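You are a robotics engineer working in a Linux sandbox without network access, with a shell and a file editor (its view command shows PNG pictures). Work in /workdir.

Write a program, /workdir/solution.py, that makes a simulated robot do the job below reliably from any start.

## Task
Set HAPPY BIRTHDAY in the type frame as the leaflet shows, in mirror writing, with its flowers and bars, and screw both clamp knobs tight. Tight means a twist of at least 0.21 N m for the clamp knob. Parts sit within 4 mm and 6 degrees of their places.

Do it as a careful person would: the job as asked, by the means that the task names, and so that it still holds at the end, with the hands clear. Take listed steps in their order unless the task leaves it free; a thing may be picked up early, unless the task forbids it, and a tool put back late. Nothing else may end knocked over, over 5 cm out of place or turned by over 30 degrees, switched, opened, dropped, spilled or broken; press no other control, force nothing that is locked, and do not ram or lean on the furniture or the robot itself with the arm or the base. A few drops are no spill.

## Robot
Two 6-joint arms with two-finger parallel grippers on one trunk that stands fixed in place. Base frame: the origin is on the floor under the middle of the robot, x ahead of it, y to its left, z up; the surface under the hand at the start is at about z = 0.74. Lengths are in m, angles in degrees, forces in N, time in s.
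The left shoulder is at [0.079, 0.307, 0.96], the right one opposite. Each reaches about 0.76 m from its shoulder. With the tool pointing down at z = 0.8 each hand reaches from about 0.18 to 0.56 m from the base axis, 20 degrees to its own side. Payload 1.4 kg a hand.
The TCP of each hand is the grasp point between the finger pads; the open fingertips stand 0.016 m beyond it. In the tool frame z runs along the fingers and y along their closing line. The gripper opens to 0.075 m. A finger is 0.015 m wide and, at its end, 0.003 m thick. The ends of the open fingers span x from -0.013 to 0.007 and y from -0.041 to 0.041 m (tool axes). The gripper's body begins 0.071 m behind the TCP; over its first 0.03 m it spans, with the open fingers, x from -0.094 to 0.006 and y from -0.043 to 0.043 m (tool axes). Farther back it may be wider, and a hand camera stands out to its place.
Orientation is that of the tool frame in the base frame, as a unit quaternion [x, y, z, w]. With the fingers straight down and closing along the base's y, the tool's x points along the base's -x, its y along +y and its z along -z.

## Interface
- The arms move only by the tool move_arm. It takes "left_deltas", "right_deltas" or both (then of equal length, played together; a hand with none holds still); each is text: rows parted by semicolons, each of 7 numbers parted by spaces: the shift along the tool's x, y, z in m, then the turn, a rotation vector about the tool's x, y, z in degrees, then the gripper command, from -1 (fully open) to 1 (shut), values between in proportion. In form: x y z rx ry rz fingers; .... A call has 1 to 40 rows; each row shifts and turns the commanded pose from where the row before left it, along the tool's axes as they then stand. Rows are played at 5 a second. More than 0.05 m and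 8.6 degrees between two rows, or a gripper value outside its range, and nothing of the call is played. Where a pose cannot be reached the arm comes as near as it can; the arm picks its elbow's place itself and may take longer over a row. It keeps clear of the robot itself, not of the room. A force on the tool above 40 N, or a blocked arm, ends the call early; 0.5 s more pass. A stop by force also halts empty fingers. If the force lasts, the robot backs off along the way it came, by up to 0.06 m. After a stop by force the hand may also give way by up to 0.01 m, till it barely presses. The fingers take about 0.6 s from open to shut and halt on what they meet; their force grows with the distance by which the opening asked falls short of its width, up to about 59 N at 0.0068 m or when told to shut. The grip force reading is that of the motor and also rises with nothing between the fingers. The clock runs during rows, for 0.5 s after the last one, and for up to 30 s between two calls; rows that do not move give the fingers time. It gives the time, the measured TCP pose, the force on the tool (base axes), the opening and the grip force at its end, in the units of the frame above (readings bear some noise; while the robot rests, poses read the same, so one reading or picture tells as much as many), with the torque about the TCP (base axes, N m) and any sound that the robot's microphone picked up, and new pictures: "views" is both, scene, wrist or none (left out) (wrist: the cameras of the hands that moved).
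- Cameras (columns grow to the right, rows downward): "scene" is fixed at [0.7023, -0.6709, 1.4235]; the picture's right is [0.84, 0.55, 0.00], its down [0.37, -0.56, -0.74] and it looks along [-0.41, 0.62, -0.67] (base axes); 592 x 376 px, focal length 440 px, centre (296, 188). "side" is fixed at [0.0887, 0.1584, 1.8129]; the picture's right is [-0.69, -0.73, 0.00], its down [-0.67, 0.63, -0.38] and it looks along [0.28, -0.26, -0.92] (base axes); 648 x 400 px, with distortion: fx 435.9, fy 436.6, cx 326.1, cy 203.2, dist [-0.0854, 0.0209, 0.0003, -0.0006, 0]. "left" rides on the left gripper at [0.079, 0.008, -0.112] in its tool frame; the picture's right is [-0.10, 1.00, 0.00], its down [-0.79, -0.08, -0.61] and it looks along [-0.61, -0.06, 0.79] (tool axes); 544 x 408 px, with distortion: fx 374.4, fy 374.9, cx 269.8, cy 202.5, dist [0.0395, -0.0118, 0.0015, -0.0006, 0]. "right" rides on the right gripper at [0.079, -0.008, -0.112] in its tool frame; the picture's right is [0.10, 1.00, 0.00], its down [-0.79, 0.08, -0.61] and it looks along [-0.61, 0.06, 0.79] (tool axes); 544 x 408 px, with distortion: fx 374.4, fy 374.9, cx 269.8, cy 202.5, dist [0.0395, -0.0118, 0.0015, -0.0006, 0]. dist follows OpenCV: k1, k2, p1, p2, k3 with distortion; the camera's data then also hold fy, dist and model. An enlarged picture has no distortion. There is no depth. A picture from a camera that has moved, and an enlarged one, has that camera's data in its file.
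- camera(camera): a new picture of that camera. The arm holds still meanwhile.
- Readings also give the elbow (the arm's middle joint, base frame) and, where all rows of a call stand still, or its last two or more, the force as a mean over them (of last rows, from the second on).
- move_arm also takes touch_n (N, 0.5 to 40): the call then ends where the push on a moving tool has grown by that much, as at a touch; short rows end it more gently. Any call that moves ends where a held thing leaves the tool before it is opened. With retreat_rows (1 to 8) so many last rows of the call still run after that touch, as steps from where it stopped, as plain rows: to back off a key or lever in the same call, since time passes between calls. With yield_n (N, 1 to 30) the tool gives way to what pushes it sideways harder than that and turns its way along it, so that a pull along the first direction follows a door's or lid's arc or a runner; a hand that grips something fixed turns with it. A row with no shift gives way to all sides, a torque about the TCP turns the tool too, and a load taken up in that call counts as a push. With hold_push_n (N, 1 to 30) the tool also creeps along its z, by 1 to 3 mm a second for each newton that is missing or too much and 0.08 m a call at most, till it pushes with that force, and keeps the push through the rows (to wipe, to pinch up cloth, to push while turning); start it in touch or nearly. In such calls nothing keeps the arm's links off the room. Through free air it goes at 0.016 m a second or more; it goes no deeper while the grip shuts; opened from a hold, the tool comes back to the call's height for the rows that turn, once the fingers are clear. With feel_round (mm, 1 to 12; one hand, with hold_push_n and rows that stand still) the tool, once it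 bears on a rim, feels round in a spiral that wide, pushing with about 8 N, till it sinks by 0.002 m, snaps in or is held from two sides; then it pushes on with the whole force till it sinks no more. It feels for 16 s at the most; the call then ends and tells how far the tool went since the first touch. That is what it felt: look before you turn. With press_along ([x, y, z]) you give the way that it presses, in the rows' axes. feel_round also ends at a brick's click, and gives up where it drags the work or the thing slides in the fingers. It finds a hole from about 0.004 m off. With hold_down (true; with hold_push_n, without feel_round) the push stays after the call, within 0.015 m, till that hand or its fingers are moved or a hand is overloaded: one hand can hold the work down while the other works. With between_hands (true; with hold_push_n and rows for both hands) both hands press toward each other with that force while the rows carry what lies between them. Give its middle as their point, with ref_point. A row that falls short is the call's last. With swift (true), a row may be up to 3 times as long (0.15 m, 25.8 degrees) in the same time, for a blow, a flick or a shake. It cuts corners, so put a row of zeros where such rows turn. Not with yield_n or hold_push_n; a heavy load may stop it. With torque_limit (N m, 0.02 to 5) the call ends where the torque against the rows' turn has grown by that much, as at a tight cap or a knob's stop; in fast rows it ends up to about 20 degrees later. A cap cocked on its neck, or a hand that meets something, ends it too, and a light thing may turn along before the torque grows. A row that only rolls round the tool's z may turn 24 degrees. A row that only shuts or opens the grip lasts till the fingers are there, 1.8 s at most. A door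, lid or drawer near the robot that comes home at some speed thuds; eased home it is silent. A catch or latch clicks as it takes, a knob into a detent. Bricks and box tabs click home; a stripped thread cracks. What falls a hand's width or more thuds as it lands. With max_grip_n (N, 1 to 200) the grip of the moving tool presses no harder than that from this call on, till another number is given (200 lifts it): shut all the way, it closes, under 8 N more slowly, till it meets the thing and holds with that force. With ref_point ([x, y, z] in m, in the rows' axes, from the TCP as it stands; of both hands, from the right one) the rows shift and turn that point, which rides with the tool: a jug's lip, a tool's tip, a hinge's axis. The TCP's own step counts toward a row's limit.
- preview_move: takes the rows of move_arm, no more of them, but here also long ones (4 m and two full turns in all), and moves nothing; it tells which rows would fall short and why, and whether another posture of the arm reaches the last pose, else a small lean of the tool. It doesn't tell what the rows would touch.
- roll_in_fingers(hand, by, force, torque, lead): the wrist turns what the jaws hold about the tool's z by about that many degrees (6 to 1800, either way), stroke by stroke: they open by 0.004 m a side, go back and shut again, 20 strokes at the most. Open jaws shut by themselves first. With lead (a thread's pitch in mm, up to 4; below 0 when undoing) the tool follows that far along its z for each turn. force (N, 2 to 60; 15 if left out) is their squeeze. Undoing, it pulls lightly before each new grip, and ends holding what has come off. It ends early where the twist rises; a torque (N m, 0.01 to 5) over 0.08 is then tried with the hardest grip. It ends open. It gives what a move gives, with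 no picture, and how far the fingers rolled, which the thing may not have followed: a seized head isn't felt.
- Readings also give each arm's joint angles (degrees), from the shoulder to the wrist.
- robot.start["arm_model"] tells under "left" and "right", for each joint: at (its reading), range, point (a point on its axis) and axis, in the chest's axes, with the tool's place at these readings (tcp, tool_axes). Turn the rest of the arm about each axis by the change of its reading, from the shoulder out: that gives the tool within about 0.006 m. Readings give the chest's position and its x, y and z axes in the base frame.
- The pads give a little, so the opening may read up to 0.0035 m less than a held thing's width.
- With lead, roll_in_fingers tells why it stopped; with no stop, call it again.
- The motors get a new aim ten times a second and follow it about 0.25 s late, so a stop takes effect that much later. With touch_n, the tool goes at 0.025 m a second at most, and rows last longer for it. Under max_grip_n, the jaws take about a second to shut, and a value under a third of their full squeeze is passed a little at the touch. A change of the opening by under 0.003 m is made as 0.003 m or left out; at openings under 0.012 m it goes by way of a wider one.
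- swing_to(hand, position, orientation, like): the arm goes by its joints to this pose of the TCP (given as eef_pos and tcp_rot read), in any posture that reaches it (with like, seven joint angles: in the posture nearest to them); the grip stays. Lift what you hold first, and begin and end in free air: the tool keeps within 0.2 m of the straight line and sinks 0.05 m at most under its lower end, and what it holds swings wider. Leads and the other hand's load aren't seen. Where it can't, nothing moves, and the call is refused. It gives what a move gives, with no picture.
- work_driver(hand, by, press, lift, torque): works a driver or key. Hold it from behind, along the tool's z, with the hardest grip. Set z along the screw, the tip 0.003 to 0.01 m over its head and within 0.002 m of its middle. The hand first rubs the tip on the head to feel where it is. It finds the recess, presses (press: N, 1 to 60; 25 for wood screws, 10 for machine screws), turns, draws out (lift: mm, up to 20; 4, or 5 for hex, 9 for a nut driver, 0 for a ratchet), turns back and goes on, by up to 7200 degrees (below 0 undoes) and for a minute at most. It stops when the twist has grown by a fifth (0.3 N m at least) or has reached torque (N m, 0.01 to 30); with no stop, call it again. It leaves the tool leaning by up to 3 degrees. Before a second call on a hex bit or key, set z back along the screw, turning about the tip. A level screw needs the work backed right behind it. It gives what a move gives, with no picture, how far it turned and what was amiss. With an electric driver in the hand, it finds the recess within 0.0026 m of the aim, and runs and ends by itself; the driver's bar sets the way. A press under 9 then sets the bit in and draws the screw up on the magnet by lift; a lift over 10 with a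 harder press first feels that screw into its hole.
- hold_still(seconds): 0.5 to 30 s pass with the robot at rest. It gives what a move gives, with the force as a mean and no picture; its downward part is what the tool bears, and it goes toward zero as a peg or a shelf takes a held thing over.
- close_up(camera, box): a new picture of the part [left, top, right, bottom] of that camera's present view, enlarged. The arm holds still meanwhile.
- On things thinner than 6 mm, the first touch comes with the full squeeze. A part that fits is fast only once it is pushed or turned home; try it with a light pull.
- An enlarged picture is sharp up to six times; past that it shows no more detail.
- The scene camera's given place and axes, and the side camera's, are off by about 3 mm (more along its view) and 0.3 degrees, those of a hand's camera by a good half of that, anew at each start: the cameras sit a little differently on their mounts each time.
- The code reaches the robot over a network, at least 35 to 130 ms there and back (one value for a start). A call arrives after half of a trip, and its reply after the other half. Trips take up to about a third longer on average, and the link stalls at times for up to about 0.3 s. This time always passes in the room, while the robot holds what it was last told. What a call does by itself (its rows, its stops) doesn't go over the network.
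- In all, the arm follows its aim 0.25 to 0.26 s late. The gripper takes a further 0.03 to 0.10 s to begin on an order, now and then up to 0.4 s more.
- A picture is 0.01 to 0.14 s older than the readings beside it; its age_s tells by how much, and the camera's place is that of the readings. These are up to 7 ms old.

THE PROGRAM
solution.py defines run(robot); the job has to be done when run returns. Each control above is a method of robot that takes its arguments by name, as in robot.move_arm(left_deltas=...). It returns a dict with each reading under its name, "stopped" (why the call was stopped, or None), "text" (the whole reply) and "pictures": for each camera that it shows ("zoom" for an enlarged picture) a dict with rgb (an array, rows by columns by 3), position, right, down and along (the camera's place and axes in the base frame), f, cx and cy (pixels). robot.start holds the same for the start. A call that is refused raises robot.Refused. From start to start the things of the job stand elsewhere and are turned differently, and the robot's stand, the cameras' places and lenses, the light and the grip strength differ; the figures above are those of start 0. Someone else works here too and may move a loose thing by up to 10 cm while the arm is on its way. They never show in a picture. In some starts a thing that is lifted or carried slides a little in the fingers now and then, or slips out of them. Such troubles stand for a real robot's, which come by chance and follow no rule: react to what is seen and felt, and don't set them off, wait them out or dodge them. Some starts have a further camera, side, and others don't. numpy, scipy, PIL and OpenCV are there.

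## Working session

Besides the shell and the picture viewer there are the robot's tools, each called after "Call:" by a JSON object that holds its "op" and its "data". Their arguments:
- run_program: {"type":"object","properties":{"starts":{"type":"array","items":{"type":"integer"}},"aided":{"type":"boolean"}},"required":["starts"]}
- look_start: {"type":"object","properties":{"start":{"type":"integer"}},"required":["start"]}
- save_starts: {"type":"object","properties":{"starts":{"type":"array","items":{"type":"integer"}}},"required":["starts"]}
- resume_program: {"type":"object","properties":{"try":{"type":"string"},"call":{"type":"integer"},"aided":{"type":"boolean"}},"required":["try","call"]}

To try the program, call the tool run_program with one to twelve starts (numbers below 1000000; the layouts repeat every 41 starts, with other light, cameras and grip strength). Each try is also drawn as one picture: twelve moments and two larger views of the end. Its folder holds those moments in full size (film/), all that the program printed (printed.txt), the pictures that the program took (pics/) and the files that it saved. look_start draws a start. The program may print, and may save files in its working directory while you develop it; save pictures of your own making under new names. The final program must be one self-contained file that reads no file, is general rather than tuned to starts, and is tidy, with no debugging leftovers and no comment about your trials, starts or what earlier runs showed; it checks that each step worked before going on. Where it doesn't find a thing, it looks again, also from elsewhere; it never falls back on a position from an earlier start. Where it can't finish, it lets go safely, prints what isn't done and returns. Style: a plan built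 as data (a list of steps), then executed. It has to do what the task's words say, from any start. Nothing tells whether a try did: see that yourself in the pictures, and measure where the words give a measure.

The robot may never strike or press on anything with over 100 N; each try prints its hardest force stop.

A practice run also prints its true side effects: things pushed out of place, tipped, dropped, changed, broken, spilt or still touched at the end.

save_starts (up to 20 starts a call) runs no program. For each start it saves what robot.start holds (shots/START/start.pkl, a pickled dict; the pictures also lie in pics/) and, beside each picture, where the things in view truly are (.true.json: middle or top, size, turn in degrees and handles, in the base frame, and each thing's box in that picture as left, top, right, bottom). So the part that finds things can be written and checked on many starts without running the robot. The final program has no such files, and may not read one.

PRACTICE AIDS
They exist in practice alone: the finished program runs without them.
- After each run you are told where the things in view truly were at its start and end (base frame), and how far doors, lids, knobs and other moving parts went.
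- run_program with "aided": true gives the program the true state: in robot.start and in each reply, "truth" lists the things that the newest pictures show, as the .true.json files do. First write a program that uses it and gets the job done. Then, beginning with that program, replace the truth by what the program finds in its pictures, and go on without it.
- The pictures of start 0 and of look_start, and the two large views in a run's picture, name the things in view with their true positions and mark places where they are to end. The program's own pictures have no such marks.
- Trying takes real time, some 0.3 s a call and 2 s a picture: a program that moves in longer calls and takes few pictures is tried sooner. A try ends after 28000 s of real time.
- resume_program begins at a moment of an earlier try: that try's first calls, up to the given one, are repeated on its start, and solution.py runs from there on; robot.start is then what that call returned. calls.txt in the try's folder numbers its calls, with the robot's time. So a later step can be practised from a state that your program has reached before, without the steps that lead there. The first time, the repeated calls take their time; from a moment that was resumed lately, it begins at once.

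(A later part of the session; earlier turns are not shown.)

```bash
cd /workdir; cat src/d_world.py
```

```text
# ---------------------------------------------------------------- what is where

# An arm's errors, six numbers each. LOCAL and STRETCH change as it moves; STRETCH counts only with the elbow nearly straight.
MOUNT, ZERO, FLEX, LASH, LENS, LOCAL, STRETCH = range(7)
ARM_DOUBT = np.array([spread(3, 1), np.array([1.5, 1.5, 2, 2.5, 2.5, 3]) * DEG, np.array([0, .06, .06, .3, .3, .3]) * DEG,
                      np.full(6, 0.05 * DEG), spread(1.7, 0.2), np.full(6, 0.08 * DEG), np.array([7, 7, 2, 0, 0, 0]) * MM])
PLAY = np.array([0.17, 0.05, 0.04, 0.09, 0.1, 0.07]) * DEG
LYING_FLAT = np.r_[20 * MM, 20 * MM, 0.15 * MM, 0.15 * DEG, 0.15 * DEG, 30 * DEG]
ROWS = ('*HAPPY*', 'BIRTHDAY')
STOCK = Counter(''.join(ROWS), bar=2, clamp=1, knob=2)
LEAST_SHARE = {'frame': 0.45, 'clamp': 0.55, 'bar': 0.65, 'knob': 0.5, **dict.fromkeys(WIDTH, 0.6)}
WEIGHT = {'bar': 0.3, 'knob': 0.5, 'clamp': 1.5}
GATE, TABLE_FRONT, SAFE_LEAD = 35, 0.235, 0.15


@dataclass(eq=False)
class Thing:
    """merit tells how well it has been seen, and lead by how much, over all views, a block's letter has beaten other readings."""
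    kind: str
    T: np.ndarray
    merit: float = 0.0
    lead: float = 0.0
    missed: int = 0
    placed: bool = False
    place: np.ndarray = None
    failures: tuple = ()

    @property
    def sure(self):
        return self.placed or (self.merit > LEAST_SHARE[self.kind] + 0.08 and not self.missed)

    @property
    def unread(self):
        return self.kind in WIDTH and self.lead < SAFE_LEAD and not self.placed

    @property
    def shape(self):
        return SHAPES[self.kind]

    @property
    def middle(self):
        return apply(self.T, self.shape.middle)

    @property
    def solids(self):
        return self.shape.solids.at(self.T)


def likenesses(kind, T, near):
    """Of the poses in which a thing at T looks the same, the one most like near."""
    if kind == 'knob':
        return T @ turn(heading(inv(T) @ near) * Z)
    return T @ turn(np.pi * Z) if kind in TWO_WAYS and T[:3, 0] @ near[:3, 0] < 0 else T


def convincing(kind, fit, least_shown, hemmed_in=False):
    """Whether a fit shows the thing. Among other wood, a block shows little but its letter."""
    return (fit is not None and (fit.share > LEAST_SHARE[kind] or (hemmed_in and kind in WIDTH and fit.telling > 0.72))
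            and fit.shown > least_shown and fit.count >= 15)


class World:
    """A Kalman filter over the poses of the things and the errors of the arms and their cameras."""

    def __init__(self):
        self.cov, self.slots, self.errors = np.zeros((0, 0)), {}, {}
        self.things, self.frame, self.easel, self.grey, self.joints = [], None, Solids([]), {}, {}
        self.frame_guess, self.found_at, self.held, self.paper = None, [], dict.fromkeys(SIDE), np.zeros((0, 3))
        for hand in SIDE:
            self.errors[hand] = np.zeros_like(ARM_DOUBT)
            self.errors[hand][LASH] = PLAY
            self.renew(hand, ARM_DOUBT.ravel())

    def renew(self, key, doubt):
        """Forget how sure the filter was about key."""
        if key not in self.slots:
            self.slots[key] = len(self.cov) + np.arange(len(doubt))
            self.cov = np.pad(self.cov, (0, len(doubt)))
        i = self.slots[key]
        self.cov[i], self.cov[:, i] = 0, 0
        self.cov[i, i] = doubt ** 2

    def add(self, thing, doubt=LYING_FLAT):
        if thing not in self.things:
            self.things.append(thing)
        self.renew(thing, doubt)
        return thing

    def remove(self, thing):
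        if thing not in self.things:
            return
        self.things.remove(thing)
        gone = self.slots.pop(thing)
        self.cov = np.delete(np.delete(self.cov, gone, 0), gone, 1)
        self.slots = {key: i - 6 * (i[0] > gone[0]) for key, i in self.slots.items()}

    def loosen(self, thing, mm, degrees):
        i = self.slots[thing][[0, 1, 5]]
        self.cov[i, i] += np.array([mm * MM, mm * MM, degrees * DEG]) ** 2

    def loose(self, kind):
        return [thing for thing in self.things if thing.kind == kind and thing.sure and not thing.placed]

    def lacking(self):
        return STOCK - Counter(thing.kind for thing in [*self.things, *self.held.values()] if thing and thing.sure)

    def in_frame(self, T):
        return inv(self.frame.T) @ T

    def load(self, hand):
        return WEIGHT.get(self.held[hand].kind, 0.1) if self.held[hand] else 0.0

    def solids(self, without=(), near=None, within=0.0):
        return Solids.join([self.easel] + [thing.solids for thing in self.things if thing not in without and (
            near is None or np.linalg.norm(thing.T[:2, 3] - near[:2]) < within + thing.shape.radius)])

    @property
    def cruise(self):
        """The height at which the hand and its load pass over everything on the table."""
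        return max([TABLE + STUD_TOP] + [apply(thing.T, thing.shape.corners)[:, 2].max() for thing in self.things]) + 14 * MM

    def floor(self, p):
        inside = self.frame is not None and (abs(apply(inv(self.frame.T), p)[:2]) < INSIDE).all()
        return TABLE + BED * inside

    # The arms as they truly stand.

    def note_joints(self, hand, q, lash):
        if hand in self.joints:
            moved = abs(q - self.joints[hand][0])
            keep = np.exp(-moved.max() / (15 * DEG)) * np.where(moved > 0.15 * DEG, 0.85, 0.99)
            for part in (LOCAL, STRETCH):
                i = self.slots[hand].reshape(-1, 6)[part]
                self.errors[hand][part] *= keep
                self.cov[i] *= keep[:, None]
                self.cov[:, i] *= keep
                self.cov[i, i] += ARM_DOUBT[part] ** 2 * (1 - keep ** 2)
        self.joints[hand] = q, lash

    def stretch(self, hand):
        return np.clip((50 - self.joints[hand][0][2] / DEG) / 26, 0, 1.1) ** 2

    def mount(self, hand):
        e = self.errors[hand]
        return nudge(shift(shoulder(hand)), e[MOUNT] + self.stretch(hand) * e[STRETCH]) @ shift(-shoulder(hand))

    def bends(self, hand, q, lash):
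        e = self.errors[hand]
        return e[ZERO] + e[FLEX] * weight_torques(hand, q, self.load(hand)) - e[LASH] * lash + e[LOCAL]

    def angles(self, hand):
        q, lash = self.joints[hand]
        return q + self.bends(hand, q, lash)

    def tool(self, hand):
        return self.mount(hand) @ fk(hand, self.angles(hand))

    def angles_for(self, hand, T):
        return ik(hand, inv(self.mount(hand)) @ T)

    def strain(self, hand, T):
        q = self.angles_for(hand, T)
        read = q - self.errors[hand][ZERO]
        gap = stand_gap(fk(hand, read))
        cost = strain(read) + (np.maximum(0, 0.025 - gap) / 0.007) ** 2
        return np.where((q[..., 2] > BEND + 12 * DEG) & (gap > 0.004), cost, np.inf)

    def lens(self, hand):
        return nudge(HAND_CAMERA[hand], self.errors[hand][LENS])

    def aim(self, view):
        """Give the view its camera's pose; return how that pose depends on the filter's state."""
        hand = view.hand
        tool, (q, lash) = self.tool(hand), self.joints[hand]
        view.T = tool @ self.lens(hand)
        J = carry(view.eye - tool[:3, 3]) @ jacobian(hand, self.angles(hand))
        return np.hstack([carry(view.eye - shoulder(hand)), J, J * weight_torques(hand, q, self.load(hand)), -J * lash,
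                          np.kron(np.eye(2), tool[:3, :3]), J, self.stretch(hand) * np.eye(6)])

    # Learning from pictures.

    def relation(self, view, thing):
        """State indices, their effect on the pose in which the view sees the thing, and that pose's covariance."""
        J = self.aim(view)
        J = np.hstack([np.eye(6), -carry(thing.T[:3, 3] - view.eye) @ J])
        i = np.r_[self.slots[thing], self.slots[view.hand]]
        return i, J, J @ self.cov[np.ix_(i, i)] @ J.T

    def absorb(self, view, thing, fit):
        """Take a fit in, unless it disagrees with what is known."""
        i, J, S = self.relation(view, thing)
        sight, rough = thing.middle - view.eye, {'knob': 3, 'clamp': 2}.get(thing.kind, 1)
        noise = np.diag(spread(0.15 * rough, 0.15 * rough * MM / thing.shape.radius / DEG) ** 2)
        noise[:3, :3] += np.outer(sight, sight) * (0.15 * rough * MM / thing.shape.radius) ** 2
        r = offset(thing.T, likenesses(thing.kind, fit.T, thing.T))
        r = r + np.linalg.solve(fit.info + np.diag(spread(100, 60) ** -2), fit.pull)
        gain = np.linalg.solve(np.eye(6) + fit.info @ (S + noise), fit.info)
        if r @ gain @ r > GATE:
            return False
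        cross = self.cov[:, i] @ J.T
        step = cross @ gain @ r
        self.cov -= cross @ ((gain + gain.T) / 2) @ cross.T
        for key, slot in self.slots.items():
            if isinstance(key, Thing):
                key.T = nudge(key.T, step[slot])
            else:
                self.errors[key] += step[slot].reshape(self.errors[key].shape)
        self.aim(view)
        thing.missed = 0
        if thing.kind not in WIDTH or unit(view.eye - thing.middle)[2] > LEGIBLE:
            thing.merit = max(thing.merit, fit.share * fit.shown * min(1, 0.4 + 0.6 * view.detail(thing.middle)))
        return True

    def balance(self, view):
        """Balance a view's colours on the bare table."""
        pixels = grid(*[np.linspace(4, n - 5, 40) for n in view.size])
        points = view.on_plane(pixels, TABLE)
        bare = ((points[:, :2] > (0.28, -0.5)) & (points[:, :2] < (0.7, 0.5))).all(1) & (view.sample(view.free, pixels) > 0)
        bare[bare] = ~self.solids().hide(points[bare], view.eye, 5 * MM)
        if bare.sum() > 60 or view.hand not in self.grey:
            self.grey[view.hand] = np.median(view.sample(view.rgb, pixels[bare] if bare.any() else pixels), 0) + 1.0
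        view.balance(self.grey[view.hand])

    def around(self, T, kind, without):
        return self.solids([*without, *(t for t in self.things if t.missed)], T[:3, 3], SHAPES[kind].radius + 0.06)

    def track(self, view, thing, most_play):
        """Fit a known thing near where it is expected; return whether it was there."""
        far = view.detail(thing.middle) < 0.4 and np.linalg.norm(thing.middle - view.eye) > 0.23
        if far or view.shows(apply(thing.T, thing.shape.edges[:, :3])).sum() < 30:
            return False
        S = self.relation(view, thing)[2]
        play = 2.5 * np.sqrt(S.diagonal()[:3].max() + S[5, 5] * thing.shape.radius ** 2)
        if play > most_play:
            return False
        doubt = 2 * S + np.diag(spread(0.4, 0.3 * MM / thing.shape.radius / DEG) ** 2)
        others = self.around(thing.T, thing.kind, [thing])
        fit = fit_edges(view, thing.shape, thing.T, doubt, play, others)
        least_shown = (0.25 if play < 5 * MM else 0.5) * (0.4 if thing.shape.radius > 0.05 else 1)
        slid = seek_ends(view, thing.shape, fit, doubt, others, 48 * MM) if thing.kind in LONG and not thing.placed else None
        if convincing(thing.kind, slid, least_shown):
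            _log(None, 'ENDS', thing.kind, (inv(thing.T) @ slid.T)[:3, 3].round(4), fit.share, slid.share, fit.amiss, slid.amiss, fit.count, slid.count)
            fit, thing.T = slid, thing.T @ shift((inv(thing.T) @ slid.T)[0, 3] * X)
            self.loosen(thing, 2, 0)
        return convincing(thing.kind, fit, least_shown, thing.placed) and not self.jammed(thing, fit.T) and self.absorb(view, thing, fit)

    def jammed(self, thing, T):
        """Whether a block in the frame would, at T, reach well into another."""
        blocks = [t for t in self.things if t.placed and t.kind in WIDTH]
        core = apply(T, prism(rectangle(WIDTH.get(thing.kind, 0) - 6 * MM, DEPTH - 6 * MM), WOOD / 3, WOOD / 2))
        return thing in blocks and Solids.join(t.solids for t in blocks if t is not thing).gap(core).min() < 0

    def track_loosely(self, view, things, slots, doubt):
        """The things that can be tracked with this much more doubt about part of the state, which is kept only if there are any."""
        before = self.cov.copy()
        self.cov[slots, slots] += doubt ** 2
        found = {thing for thing in things if self.track(view, thing, 25 * MM)}
        self.cov = self.cov if found else before
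        return found

    def fit_freely(self, view, thing):
        """The pose in which the view shows a thing if it need not lie flat; None if it is not there."""
        tilt = min(10 * DEG, 4 * MM / thing.shape.radius)
        doubt = self.relation(view, thing)[2] + np.diag(np.r_[2 * MM, 2 * MM, 4 * MM, tilt, tilt, tilt / 2] ** 2)
        fit = fit_edges(view, thing.shape, thing.T, doubt, 8 * MM, self.around(thing.T, thing.kind, [thing]))
        return fit.T if convincing(thing.kind, fit, 0.3, thing.placed) else None

    def fit_guess(self, view, kind, T, aimed, rivals):
        """Fit a guess that was made for the table's height, with the camera thought to be at aimed."""
        top = SHAPES[kind].corners[:, 2].max()
        T = view.T @ inv(aimed) @ T
        pixel = view.pixels(apply(T, top * Z)[None])
        floor = self.floor(view.on_plane(pixel, TABLE + BED + top)[0])
        T = flat(*view.on_plane(pixel, floor + top)[0, :2], heading(T), floor)
        play = 4 * MM if kind in WIDTH else 9 * MM
        probe = self.add(Thing(kind, T), np.r_[play / 2, play / 2, LYING_FLAT[2:5], 4 * DEG])
        S = self.relation(view, probe)[2]
        self.remove(probe)
        fit = fit_edges(view, SHAPES[kind], T, S + np.diag(spread(0.5, 0.5) ** 2), play, self.around(T, kind, rivals))
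        if fit is not None and kind in LONG:
            fit.share = min(fit.share, fit.telling + 0.1)
        return fit

    def take_guess(self, view, options, aimed, seen, only_known):
        """Fit the best of these (score, kind, pose) guesses at one spot, and match it with a known thing or add it."""
        spot = (view.T @ inv(aimed) @ options[0][2])[:3, 3]
        rivals = [t for t in self.things if t is not self.frame and np.linalg.norm(t.T[:2, 3] - spot[:2]) < 0.018]
        if any(t in seen for t in rivals):
            return
        fits = [(score, kind, self.fit_guess(view, kind, T, aimed, rivals)) for score, kind, T in options
                if score > max(0.66, options[0][0] - 0.1)]
        fits = [(score + fit.share, kind, fit) for score, kind, fit in fits if convincing(kind, fit, 0.85 if kind in WIDTH else 0.5 if kind in LONG else 0.7)]
        if not fits:
            return
        _, kind, fit = max(fits, key=lambda entry: entry[0])
        spot = fit.T[:3, 3]
        known = [t for t in self.things if t.kind == kind and t not in seen and np.linalg.norm(t.T[:3, 3] - spot) < 0.08]
        thing = next((t for t in sorted(known, key=lambda t: np.linalg.norm(t.T[:3, 3] - spot)) if self.absorb(view, t, fit)), None)
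        if thing is None:
            if only_known or (kind in WIDTH and unit(view.eye - spot)[2] < LEGIBLE + 0.05):
                return
            if any(t.placed or (t.kind != kind and t.merit > fit.share and not t.missed) for t in rivals):
                return
            thing = self.add(Thing(kind, flat(*spot[:2], heading(fit.T), self.floor(spot))))
            if not self.absorb(view, thing, fit):
                return self.remove(thing)
            for rival in rivals:
                self.remove(rival)
        seen.add(thing)

    def read(self, view, thing):
        """Read a block's letter again if the view is good; return the block, or a new one in its stead if it was misread."""
        top = apply(thing.T, prism(rectangle(WIDTH[thing.kind], DEPTH), WOOD, RELIEF))
        if (view.detail(thing.middle) < 0.75 or unit(view.eye - thing.middle)[2] < LEGIBLE or not view.shows(np.linspace(top, top[::-1], 5)).all()
                or self.around(thing.T, thing.kind, [thing]).hide(top, view.eye, 0).any()):
            return thing
        scores = read_letter(view, thing.T)
        thing.lead += scores.pop((thing.kind, 1)) - max(scores.values())
        if thing.lead > -0.02:
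            return thing
        kind, way = max(scores, key=scores.get)
        _log(None, 'REREAD', thing.kind, kind, way, thing.lead, thing.T[:2, 3])
        self.remove(thing)
        return self.add(Thing(kind, thing.T @ turn(np.arccos(way) * Z), thing.merit, -thing.lead), LYING_FLAT * [0.1, 0.1, 1, 1, 1, 0.1])

    def find_bars(self, view, kind, seen):
        size, aimed = BAR if kind == 'bar' else CLAMP, view.T

        def wanted(points):
            return ~self.easel.hide(points, view.eye, 0.01) & (self.frame.solids.gap(points - 0.01 * Z) > 0.002)

        for T in find_rectangles(view, 0.7 * size[2], [size[:2]], np.arange(0, 180, 3) * DEG, kind == 'bar', wanted):
            top = apply(T, grid(np.linspace(-0.07, 0.07, 15), [-0.003, 0.003], [0.7 * size[2]]))
            shown = top[view.shows(top) & ~self.easel.hide(top, view.eye, 0.01)]
            if len(shown) < 14 or Solids.join(t.solids for t in self.things if t in seen or t.placed).gap(top).min() < 0:
                continue
            _, red, yellow = tints(view.sample(view.colour, view.pixels(shown)))
            on_table = top[:, 0].min() > self.frame.T[0, 3] - TABLE_FRONT
            if on_table and np.mean(red > 0.2 if kind == 'bar' else (red < 0.2) & (yellow < 0.25)) > 0.8:
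                self.take_guess(view, [(0.7, kind, T @ shift(x * MM * X)) for x in (0, -15, 15, -30, 30, -45, 45)], aimed, seen, False)

    def find_frame(self, view):
        """Seek the frame. Its parallel edges also fit a rail's width off, so it is taken only once it wins clearly."""
        def fits(guesses):
            found = [fit_edges(view, SHAPES['frame'], T, np.diag(spread(6, 2) ** 2), 7 * MM, Solids([])) for T in guesses]
            return sorted((fit for fit in found if fit is not None and fit.shown > 0.45), key=lambda fit: -fit.share)

        outlines, turns = [2 * INSIDE, 2 * (INSIDE + RAIL)], np.arange(-15, 16, 2.5) * DEG
        found = fits(find_rectangles(view, RAIL_TOP, outlines, turns, False, lambda p: abs(p[:, 1]) < 0.4)[:3])
        found = found and fits(found[0].T @ shift(d * RAIL) for d in grid([-1, 0, 1], [-1, 0, 1], [0]))
        if found and found[0].share > 0.6:
            best = found[0]
            self.frame_guess = flat(*best.T[:2, 3], heading(best.T))
            rivals = [fit.share for fit in found if np.linalg.norm(offset(fit.T, best.T)[:2]) > RAIL / 2]
            if best.shown > 0.5 and best.share > 0.14 + max(rivals + [0.62]):
                self.frame = self.add(Thing('frame', self.frame_guess, placed=True))
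                if not self.absorb(view, self.frame, best):
                    self.frame = self.remove(self.frame)

    def observe(self, view):
        """Learn from a balanced view; return the things that it showed."""
        seen = set()

        def track_all(most_play):
            for thing in sorted(self.things, key=lambda t: (t is not self.frame, -view.detail(t.middle))):
                if thing not in seen and self.track(view, thing, most_play):
                    seen.add(thing)

        def wanted(point):
            known = Solids.join(t.solids for t in self.things if t in seen or t.placed)
            return not self.easel.hide(point[None], view.eye, 0.015)[0] and known.gap(point[None] - 0.008 * Z)[0] > 0.002

        track_all(10 * MM)
        if not seen:
            seen |= self.track_loosely(view, self.things, self.slots[view.hand].reshape(-1, 6)[LOCAL, 3:5], 0.8 * DEG)
        for only_known in (True, False, False)[len(seen) > 1:]:
            aimed = view.T
            for options in find_small_things(view, wanted):
                self.take_guess(view, options, aimed, seen, only_known)
            track_all(25 * MM)
            if not only_known and np.linalg.norm(offset(aimed, view.T)[3:]) < DEG:
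                break
        if self.frame is None:
            self.find_frame(view)
        else:
            self.weed(view, seen)
            self.note_paper(view)
        return {self.read(view, thing) if thing.unread else thing for thing in seen if thing in self.things}

    def weed(self, view, seen):
        """Seek the things that may have been nudged, note those that are gone, seek the long ones anew, and forget what is not there."""
        for thing in [t for t in self.things if seen and t not in seen and t.sure and (t.kind in WIDTH or not t.placed)]:
            seen |= self.track_loosely(view, [thing], self.slots[thing][[0, 1, 5]], np.array([1, 1, 0.7 / thing.shape.radius]) * 2.5 * MM)
        for thing in [t for t in self.things if t not in seen and not t.placed]:
            top = apply(thing.T, thing.shape.corners[thing.shape.corners[:, 2] > 0.01] * [1.1, 1.1, 1])
            clear = view.shows(top) & ~self.around(thing.T, thing.kind, [thing]).hide(top, view.eye, 0)
            thing.missed += bool(seen) and clear.mean() > 0.8 and view.detail(thing.middle) > 0.9
        for kind in LONG:
            if kind in self.lacking():
                self.find_bars(view, kind, seen)
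        for thing in [t for t in self.things if t.missed > 1 or (not t.sure and STOCK[t.kind] and not self.lacking()[t.kind])]:
            self.remove(thing)

    def note_paper(self, view):
        """Remember the points on the table where the view shows the printed card."""
        above = view.from_above(TABLE, 5 * MM, 0.4)
        if above is not None:
            points, colour, seen = above
            _, red, yellow = tints(colour)
            points = points[cv2.morphologyEx((seen & (red > 0.06) & (yellow < 0.12)).astype(np.uint8), cv2.MORPH_OPEN, np.ones((7, 7))) > 0]
            points = points[~Solids.join([self.easel, self.frame.solids]).hide(points, view.eye, 0.02)]
            self.paper = np.unique(np.vstack([self.paper, (points / (4 * MM)).round() * 4 * MM]), axis=0)

    def wood(self, view):
        """Points on the table where the view shows wood or brass."""
        above = view.from_above(TABLE, 5 * MM, 0.15)
        if above is None:
            return np.zeros((0, 3))
        points, colour, seen = above
        _, red, yellow = tints(colour)
        warm = (seen & (red + yellow > 0.28) & (yellow > 0.04) & (red > 0.08)).astype(np.uint8)
        wide = cv2.dilate(cv2.morphologyEx(warm, cv2.MORPH_OPEN, np.ones((12, 12))), np.ones((5, 5)))
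        points = points[cv2.erode(warm, np.ones((2, 2))) > wide]
        return points[~self.easel.hide(points, view.eye, 0.02)]

    def strays(self, sightings):
        """Of the wood seen from each eye, the points that no sure thing accounts for; and the places of the unsure things."""
        known, lacking = Solids.join(thing.solids for thing in self.things if thing.sure), self.lacking()
        unsure = [t for t in self.things if (lacking[t.kind] and not t.sure) or (t.unread and WIDTH.keys() & lacking)]
        return np.vstack([points[~known.hide(points, eye, 0.024 * (eye[2] - TABLE))] for eye, points in sightings]
                         + [apply(t.T, t.shape.corners) for t in unsure])
```

```bash
cd /workdir; cat src/e_arm.py
```

```text
# ---------------------------------------------------------------- moving an arm

FULL_OPENING = 0.075
# A joint that moves one way stays behind its aim by  way * (a + b |torque|) + c own weight's torque + d + e load's torque.
FRICTION = np.array([[.27, 0, 0, 0, 0], [.4, .1, -.03, 0, -.7], [.45, .06, 0, 0, -.7]] + [[.58, .13, 0, 0, -5]] * 3) * DEG
FRICTION_DOUBT = np.array([[.1, 0, 0, .03, 0], [.2, .04, .06, .1, .4], [.2, .05, .06, .1, .4]] + [[.2, .1, .15, .08, 3]] * 3) * DEG
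SCATTER = np.array([0.12, 0.25, 0.28, 0.14, 0.14, 0.14]) * DEG
JOINT_SETS = np.array(list(itertools.product((False, True), repeat=6)))


class Trouble(Exception):
    """A step did not go as it should."""


def eased(n):
    """n rising shares of a way, slow at both ends."""
    pace = np.minimum(1, np.minimum(np.arange(n) + 1, n - np.arange(n) - 0.4) / 2.5)
    return np.cumsum(pace) / pace.sum()


class Arm:
    """One arm. Poses given to it are true poses; it makes up for the joints' errors, play and friction."""

    def __init__(self, robot, world, hand):
        self.robot, self.world, self.hand = robot, world, hand
        self.friction = FRICTION.copy()
        self.friction_cov = np.array([np.diag(d ** 2) for d in FRICTION_DOUBT])
        self.opening, self.view = FULL_OPENING, None
        self.grasp = self.first_grasp = self.held_width = self.dropped = None
        self.grasp_share, self.bumps, self.command_known = 0.0, 0, False
        self.q, self.lash = None, np.zeros(6)
        self.read(robot.start)
        self.command = fk(hand, self.q)

    @property
    def tool(self):
        return self.world.tool(self.hand)

    @property
    def held(self):
        return self.world.held[self.hand]

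    def read(self, reply):
        q = np.array(reply[self.hand + '_joint angles'])[[0, 1, 3, 4, 5, 6]] * DEG
        J = jacobian(self.hand, q)[:3]
        miss = reply[self.hand + '_eef_pos'] - fk(self.hand, q)[:3, 3]
        q = q + J.T @ np.linalg.solve(J @ J.T + 0.02 * np.eye(3), miss)
        if self.q is not None:
            self.lash = np.clip(self.lash + (q - self.q) / PLAY, -1, 1)
        self.q, self.width, self.reply = q, reply[self.hand + '_grip_width'], reply
        self.world.note_joints(self.hand, q, self.lash)

    def drag_terms(self, q, way):
        own, whole = [weight_torques(self.hand, q, load) for load in (0, self.world.load(self.hand))]
        return np.c_[way, way * abs(whole), own, np.ones(6), whole - own]

    def learn_friction(self, way):
        behind, all_terms = ik(self.hand, self.command) - self.q, self.drag_terms(self.q, way)
        if abs(way * (behind - (all_terms * self.friction).sum(1))).max() > 2 * DEG:
            self.command_known = False
        for j, terms in enumerate(all_terms if self.command_known else ()):
            self.friction_cov[j, 3, 3] += (0.15 * SCATTER[j]) ** 2
            miss, gain = behind[j] - terms @ self.friction[j], self.friction_cov[j] @ terms
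            if way[j]:
                doubt = terms @ gain + SCATTER[j] ** 2 + miss ** 2 / 4
                self.friction[j] += gain * miss / doubt
                self.friction_cov[j] -= np.outer(gain, gain) / doubt

    def learn_drift(self, way):
        """With the elbow nearly straight, a millimetre's error in the commanded pose is a degree of the elbow: take it out."""
        aim = ik(self.hand, self.command)
        if way[2] and self.q[2] < BEND + 35 * DEG:
            miss = aim[2] - self.q[2] - (self.drag_terms(self.q, way) * self.friction)[2].sum()
            self.command = fk(self.hand, aim - 0.7 * miss * np.array([0, -0.5, 1, -0.5, 0, 0]))

    def send(self, poses, rest=0, **options):
        """Play commanded poses as rows, then rest rows; a row that falls short is the last."""
        rows, fingers, before = [], 1 - 2 * self.opening / FULL_OPENING, self.command
        for T in poses:
            step = inv(before) @ T
            spin = rotvec(step[:3, :3])
            n = int(max(np.linalg.norm(step[:3, 3]) / 0.048, np.linalg.norm(spin) / (8.4 * DEG))) + 1
            rows += [[*(step[:3, 3] @ rot(spin * k / n) / n), *(spin / n / DEG), fingers] for k in range(n)]
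            before = T
        rows += [[0, 0, 0, 0, 0, 0, fingers]] * rest
        self.command = before
        for k in range(0, len(rows), 40):
            text = ';'.join(' '.join(f'{v:.7f}' for v in row) for row in rows[k:k + 40])
            self.read(self.robot.move_arm(**{self.hand + '_deltas': text}, **options))
            if self.reply['stopped'] or 'out of reach' in self.reply['text']:
                self.command, self.command_known = fk(self.hand, self.q), False
                break
        reason = self.reply['stopped']
        if self.held and (self.width < self.held_width / 2 or 'left the tool' in (reason or '')):
            self.dropped, self.world.held[self.hand] = self.held.kind, None
            raise Trouble(f'the {self.dropped} slipped from the fingers')
        if reason:
            raise Trouble(f'the {self.hand} arm was {reason}')

    def swing(self, q):
        """Go by the joints to these readings; afterwards the commanded pose is known exactly."""
        T = fk(self.hand, q)
        self.robot.swing_to(hand=self.hand, position=T[:3, 3].tolist(), orientation=Rotation.from_matrix(T[:3, :3]).as_quat().tolist(),
                            like=(np.insert(q, 2, 0) / DEG).tolist())
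        self.command, self.command_known = T, True
        self.send([], rest=2)

    def follow(self, path, rest=2, touching=False, **options):
        """Lead the true joint angles through path, aiming ahead of each joint by its friction."""
        before, q, way, ways, aims = self.world.angles(self.hand), self.q, np.zeros(6), [], []
        start, roam = self.q, abs(np.array(path) - before).max(0)
        for angles in path:
            way = np.where((abs(angles - before) > 0.004 * DEG) & (roam > 0.06 * DEG), np.sign(angles - before), way)
            lash = np.where(way == 0, self.lash, way)
            q = angles - self.world.bends(self.hand, q + angles - before, lash)
            if not aims:
                aims.append(start + (self.drag_terms(start, 0.8 * way) * self.friction).sum(1))
            aims.append(q + (self.drag_terms(q, way) * self.friction).sum(1))
            ways.append(way)
            before = angles
        lowest = np.maximum(LOW + DEG, [-9, -9, BEND + 8 * DEG, -9, -9, -9])
        self.send([fk(self.hand, np.clip(aim, lowest, HIGH - DEG)) for aim in aims], rest, **options)
        last = np.vstack([start, *path])[-4:]
        sure = (way * (self.q - start) > 0.3 * DEG) & (np.array(ways[-3:]) == way).all(0)
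        self.lash = np.where(abs(last[-1] - last[0]) > 0.5 * DEG, way, self.lash) if len(path) > 3 else self.lash
        self.world.joints[self.hand] = self.q, self.lash
        if not touching:
            moved = np.sign(self.q - start) * (abs(self.q - start) > 0.3 * DEG)
            self.learn_drift(moved if len(path) < 3 else way * sure)
            self.learn_friction(way * sure)

    def glide(self, *goals, pace=10 * MM, **options):
        """Move the tool along straight lines through these poses."""
        T, path = self.tool, []
        for goal in goals:
            d = offset(T, goal)
            n = int(max(np.linalg.norm(d[:3]) / pace, np.linalg.norm(d[3:]) / (0.35 * DEG * pace / MM))) + 2
            path += [self.world.angles_for(self.hand, nudge(T, d * share)) for share in eased(n)]
            T = goal
        self.follow(path, **options)

    def settle(self, goal, tolerance, point):
        """Trim the pose until the tool's point is within tolerance (a nudge) of where goal has it.

        Each joint that is moved brings its own scatter, so only the most useful ones are; one that sticks is urged harder.
        """
        urge = np.zeros(6)
        for attempt in itertools.count():
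            self.resync()
            T, angles = self.tool, self.world.angles(self.hand)
            miss = offset(T @ shift(point), goal @ shift(point)) / tolerance
            J = carry(T[:3, :3] @ point) @ jacobian(self.hand, angles) / tolerance[:, None]
            choices = []
            for used in JOINT_SETS:
                A = J * used
                step = np.linalg.solve(A.T @ A + np.eye(6) / (8 * DEG) ** 2, A.T @ miss)
                choices.append((((miss - A @ step) ** 2).sum() + 0.5 * ((A * SCATTER) ** 2).sum(), step))
            step = min(choices, key=lambda choice: choice[0])[1]
            if abs(miss).max() < (1 if attempt < 4 else 2) or attempt == 7 or not step.any():
                return abs(miss).max()
            urge *= urge * step > 0
            self.follow([angles + (step + urge) * share for share in ((0.6, 1) if abs(step).max() > DEG else (1,))], rest=1)
            stuck = (self.world.angles(self.hand) - angles) * step < 0.3 * step ** 2
            urge = stuck * np.clip(urge + 0.7 * step, -0.8 * DEG, 0.8 * DEG)

    def bulk(self):
        """Points on the hand and on what it holds, in the tool's frame."""
        points = hand_points(self.opening, self.width)
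        return np.vstack([points, apply(self.grasp, self.held.shape.corners)]) if self.held else points

    def route(self, q0, q1):
        """Joint angles from q0 to q1 that arch over the things on the table; None if something is in the way."""
        mount, zero, points = self.world.mount(self.hand), self.world.errors[self.hand][ZERO], self.bulk()

        def gap(q):
            return min(self.world.easel.gap(apply(mount @ fk(self.hand, q), points)).min(), stand_gap(fk(self.hand, q - zero)))

        poses = mount @ fk(self.hand, np.linspace(q0, q1, 9))
        length = max(max(np.linalg.norm(d[:3]) / 0.045, np.linalg.norm(d[3:]) / (8 * DEG)) for d in map(offset, poses, poses[1:]))
        low, high = [apply(T, points)[:, 2].min() for T in (poses[0], poses[-1])]
        margin = min(0.014, gap(q0) - 0.004, gap(q1) - 0.004)
        path = []
        for share in eased(int(8 * length) + 4):
            T, height = mount @ fk(self.hand, q0 + (q1 - q0) * share), low + (high - low) * share
            arch = min(1, 8 * length * min(share, 1 - share)) * max(0, self.world.cruise + 12 * MM - height)
            for lift in height + np.array([arch, 0]) - apply(T, points)[:, 2].min():
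                lifted = shift(lift * Z) @ T
                q = self.world.angles_for(self.hand, lifted if lift > 0 or np.isfinite(self.world.strain(self.hand, lifted)) else T)
                if gap(q) > margin:
                    path.append(q)
                    break
            else:
                return None
        return path

    def rise(self):
        """Lift the hand till it is above everything on the table."""
        goal = self.above(self.tool)
        if (goal - self.tool)[2, 3] > 6 * MM:
            self.glide(goal, rest=1)
        self.resync()

    def resync(self):
        """In free air, make the commanded pose known again."""
        if not self.command_known and stand_gap(self.command) > 0.02:
            with suppress(self.robot.Refused):
                self.swing(self.q + (self.drag_terms(self.q, np.zeros(6)) * self.friction).sum(1))

    def travel(self, goal):
        """Go through free air to a pose above the things, if need be drawing the hand in on the way."""
        self.rise()
        hand, base = self.hand, shoulder(self.hand) * [1, 1, 0]
        q0, q1 = self.world.angles(hand), self.world.angles_for(hand, goal)
        azimuth = -SIDE[hand] * np.clip((q0[0] + q1[0]) / 2, -40 * DEG, 50 * DEG)
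        middles = [np.r_[ik(hand, downward(base + rot(azimuth * Z) @ p, azimuth))[:5], (q0[5] + q1[5]) / 2] for p in ([.36, 0, .86], [.32, 0, 1])]
        drawn = [[self.world.angles_for(hand, shift(d * unit((base - T[:3, 3]) * [1, 1, 0])) @ T) for T in (self.tool, goal)] for d in (0.08, 0.16)]
        detours = [[]] + [[q] for q in [*middles, *drawn[0], *drawn[1]]] + [[a, q, b] for (a, b), q in itertools.product(drawn, middles)]
        for vias in detours:
            poses = [self.world.mount(hand) @ fk(hand, q) for q in vias]
            if all(np.isfinite(self.world.strain(hand, T)) and self.world.easel.gap(apply(T, self.bulk())).min() > 0.012 for T in poses):
                legs = [self.route(a, b) for a, b in zip([q0, *vias], [*vias, q1])]
                if None not in legs:
                    self.follow(sum(legs, []))
                    if np.linalg.norm(offset(self.tool, goal)[:3]) < 0.03:
                        return self.resync()
                    break
        raise Trouble(f'no free way for the {hand} arm')

    def home(self):
        s = SIDE[self.hand]
        return downward([0.21, 0.45 * s, 0.98], 45 * DEG * s)

    @property
    def parked(self):
        return np.linalg.norm(offset(self.tool, self.home())[:3]) < 0.04

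    def park(self):
        if not self.parked:
            self.travel(self.home())

    def above(self, T):
        """T, raised till the hand and its load are over everything on the table."""
        return raised(T, max(0, self.world.cruise - apply(T, self.bulk())[:, 2].min()))

    def picture(self):
        """A picture from the hand's camera, once the arm is at rest."""
        if self.world.stretch(self.hand) > 0.2:
            self.send([], rest=3)
        for _ in range(3):
            picture = self.robot.camera(camera=self.hand)['pictures'][self.hand]
            if (abs(offset(fk(self.hand, self.q) @ HAND_CAMERA[self.hand], camera_pose(picture))) < spread(1.3, 0.25)).all():
                break
            self.send([], rest=2)
        return View(picture, self.hand)

    def blind_view(self):
        """What the camera could see past the shut fingers, for planning a look."""
        view = View(self.robot.start['pictures'][self.hand], self.hand)
        view.T = HAND_CAMERA[self.hand]
        view.cover(np.vstack([FINGER, FINGER * [1, -1, 1]]))
        view.cover(prism(rectangle(0.096, 0.14, (-0.042, 0)), -0.09, -0.056))
        return view

    def take(self, thing, grasp):
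        self.world.held[self.hand], self.held_width = thing, self.width
        self.grasp, self.first_grasp, self.grasp_share, self.bumps = grasp, grasp, 0.0, 0

    def fingers(self, opening, **options):
        self.opening = float(np.clip(opening, 0, FULL_OPENING))
        if opening:
            self.world.held[self.hand] = None
        self.send([], rest=1, **options)
```

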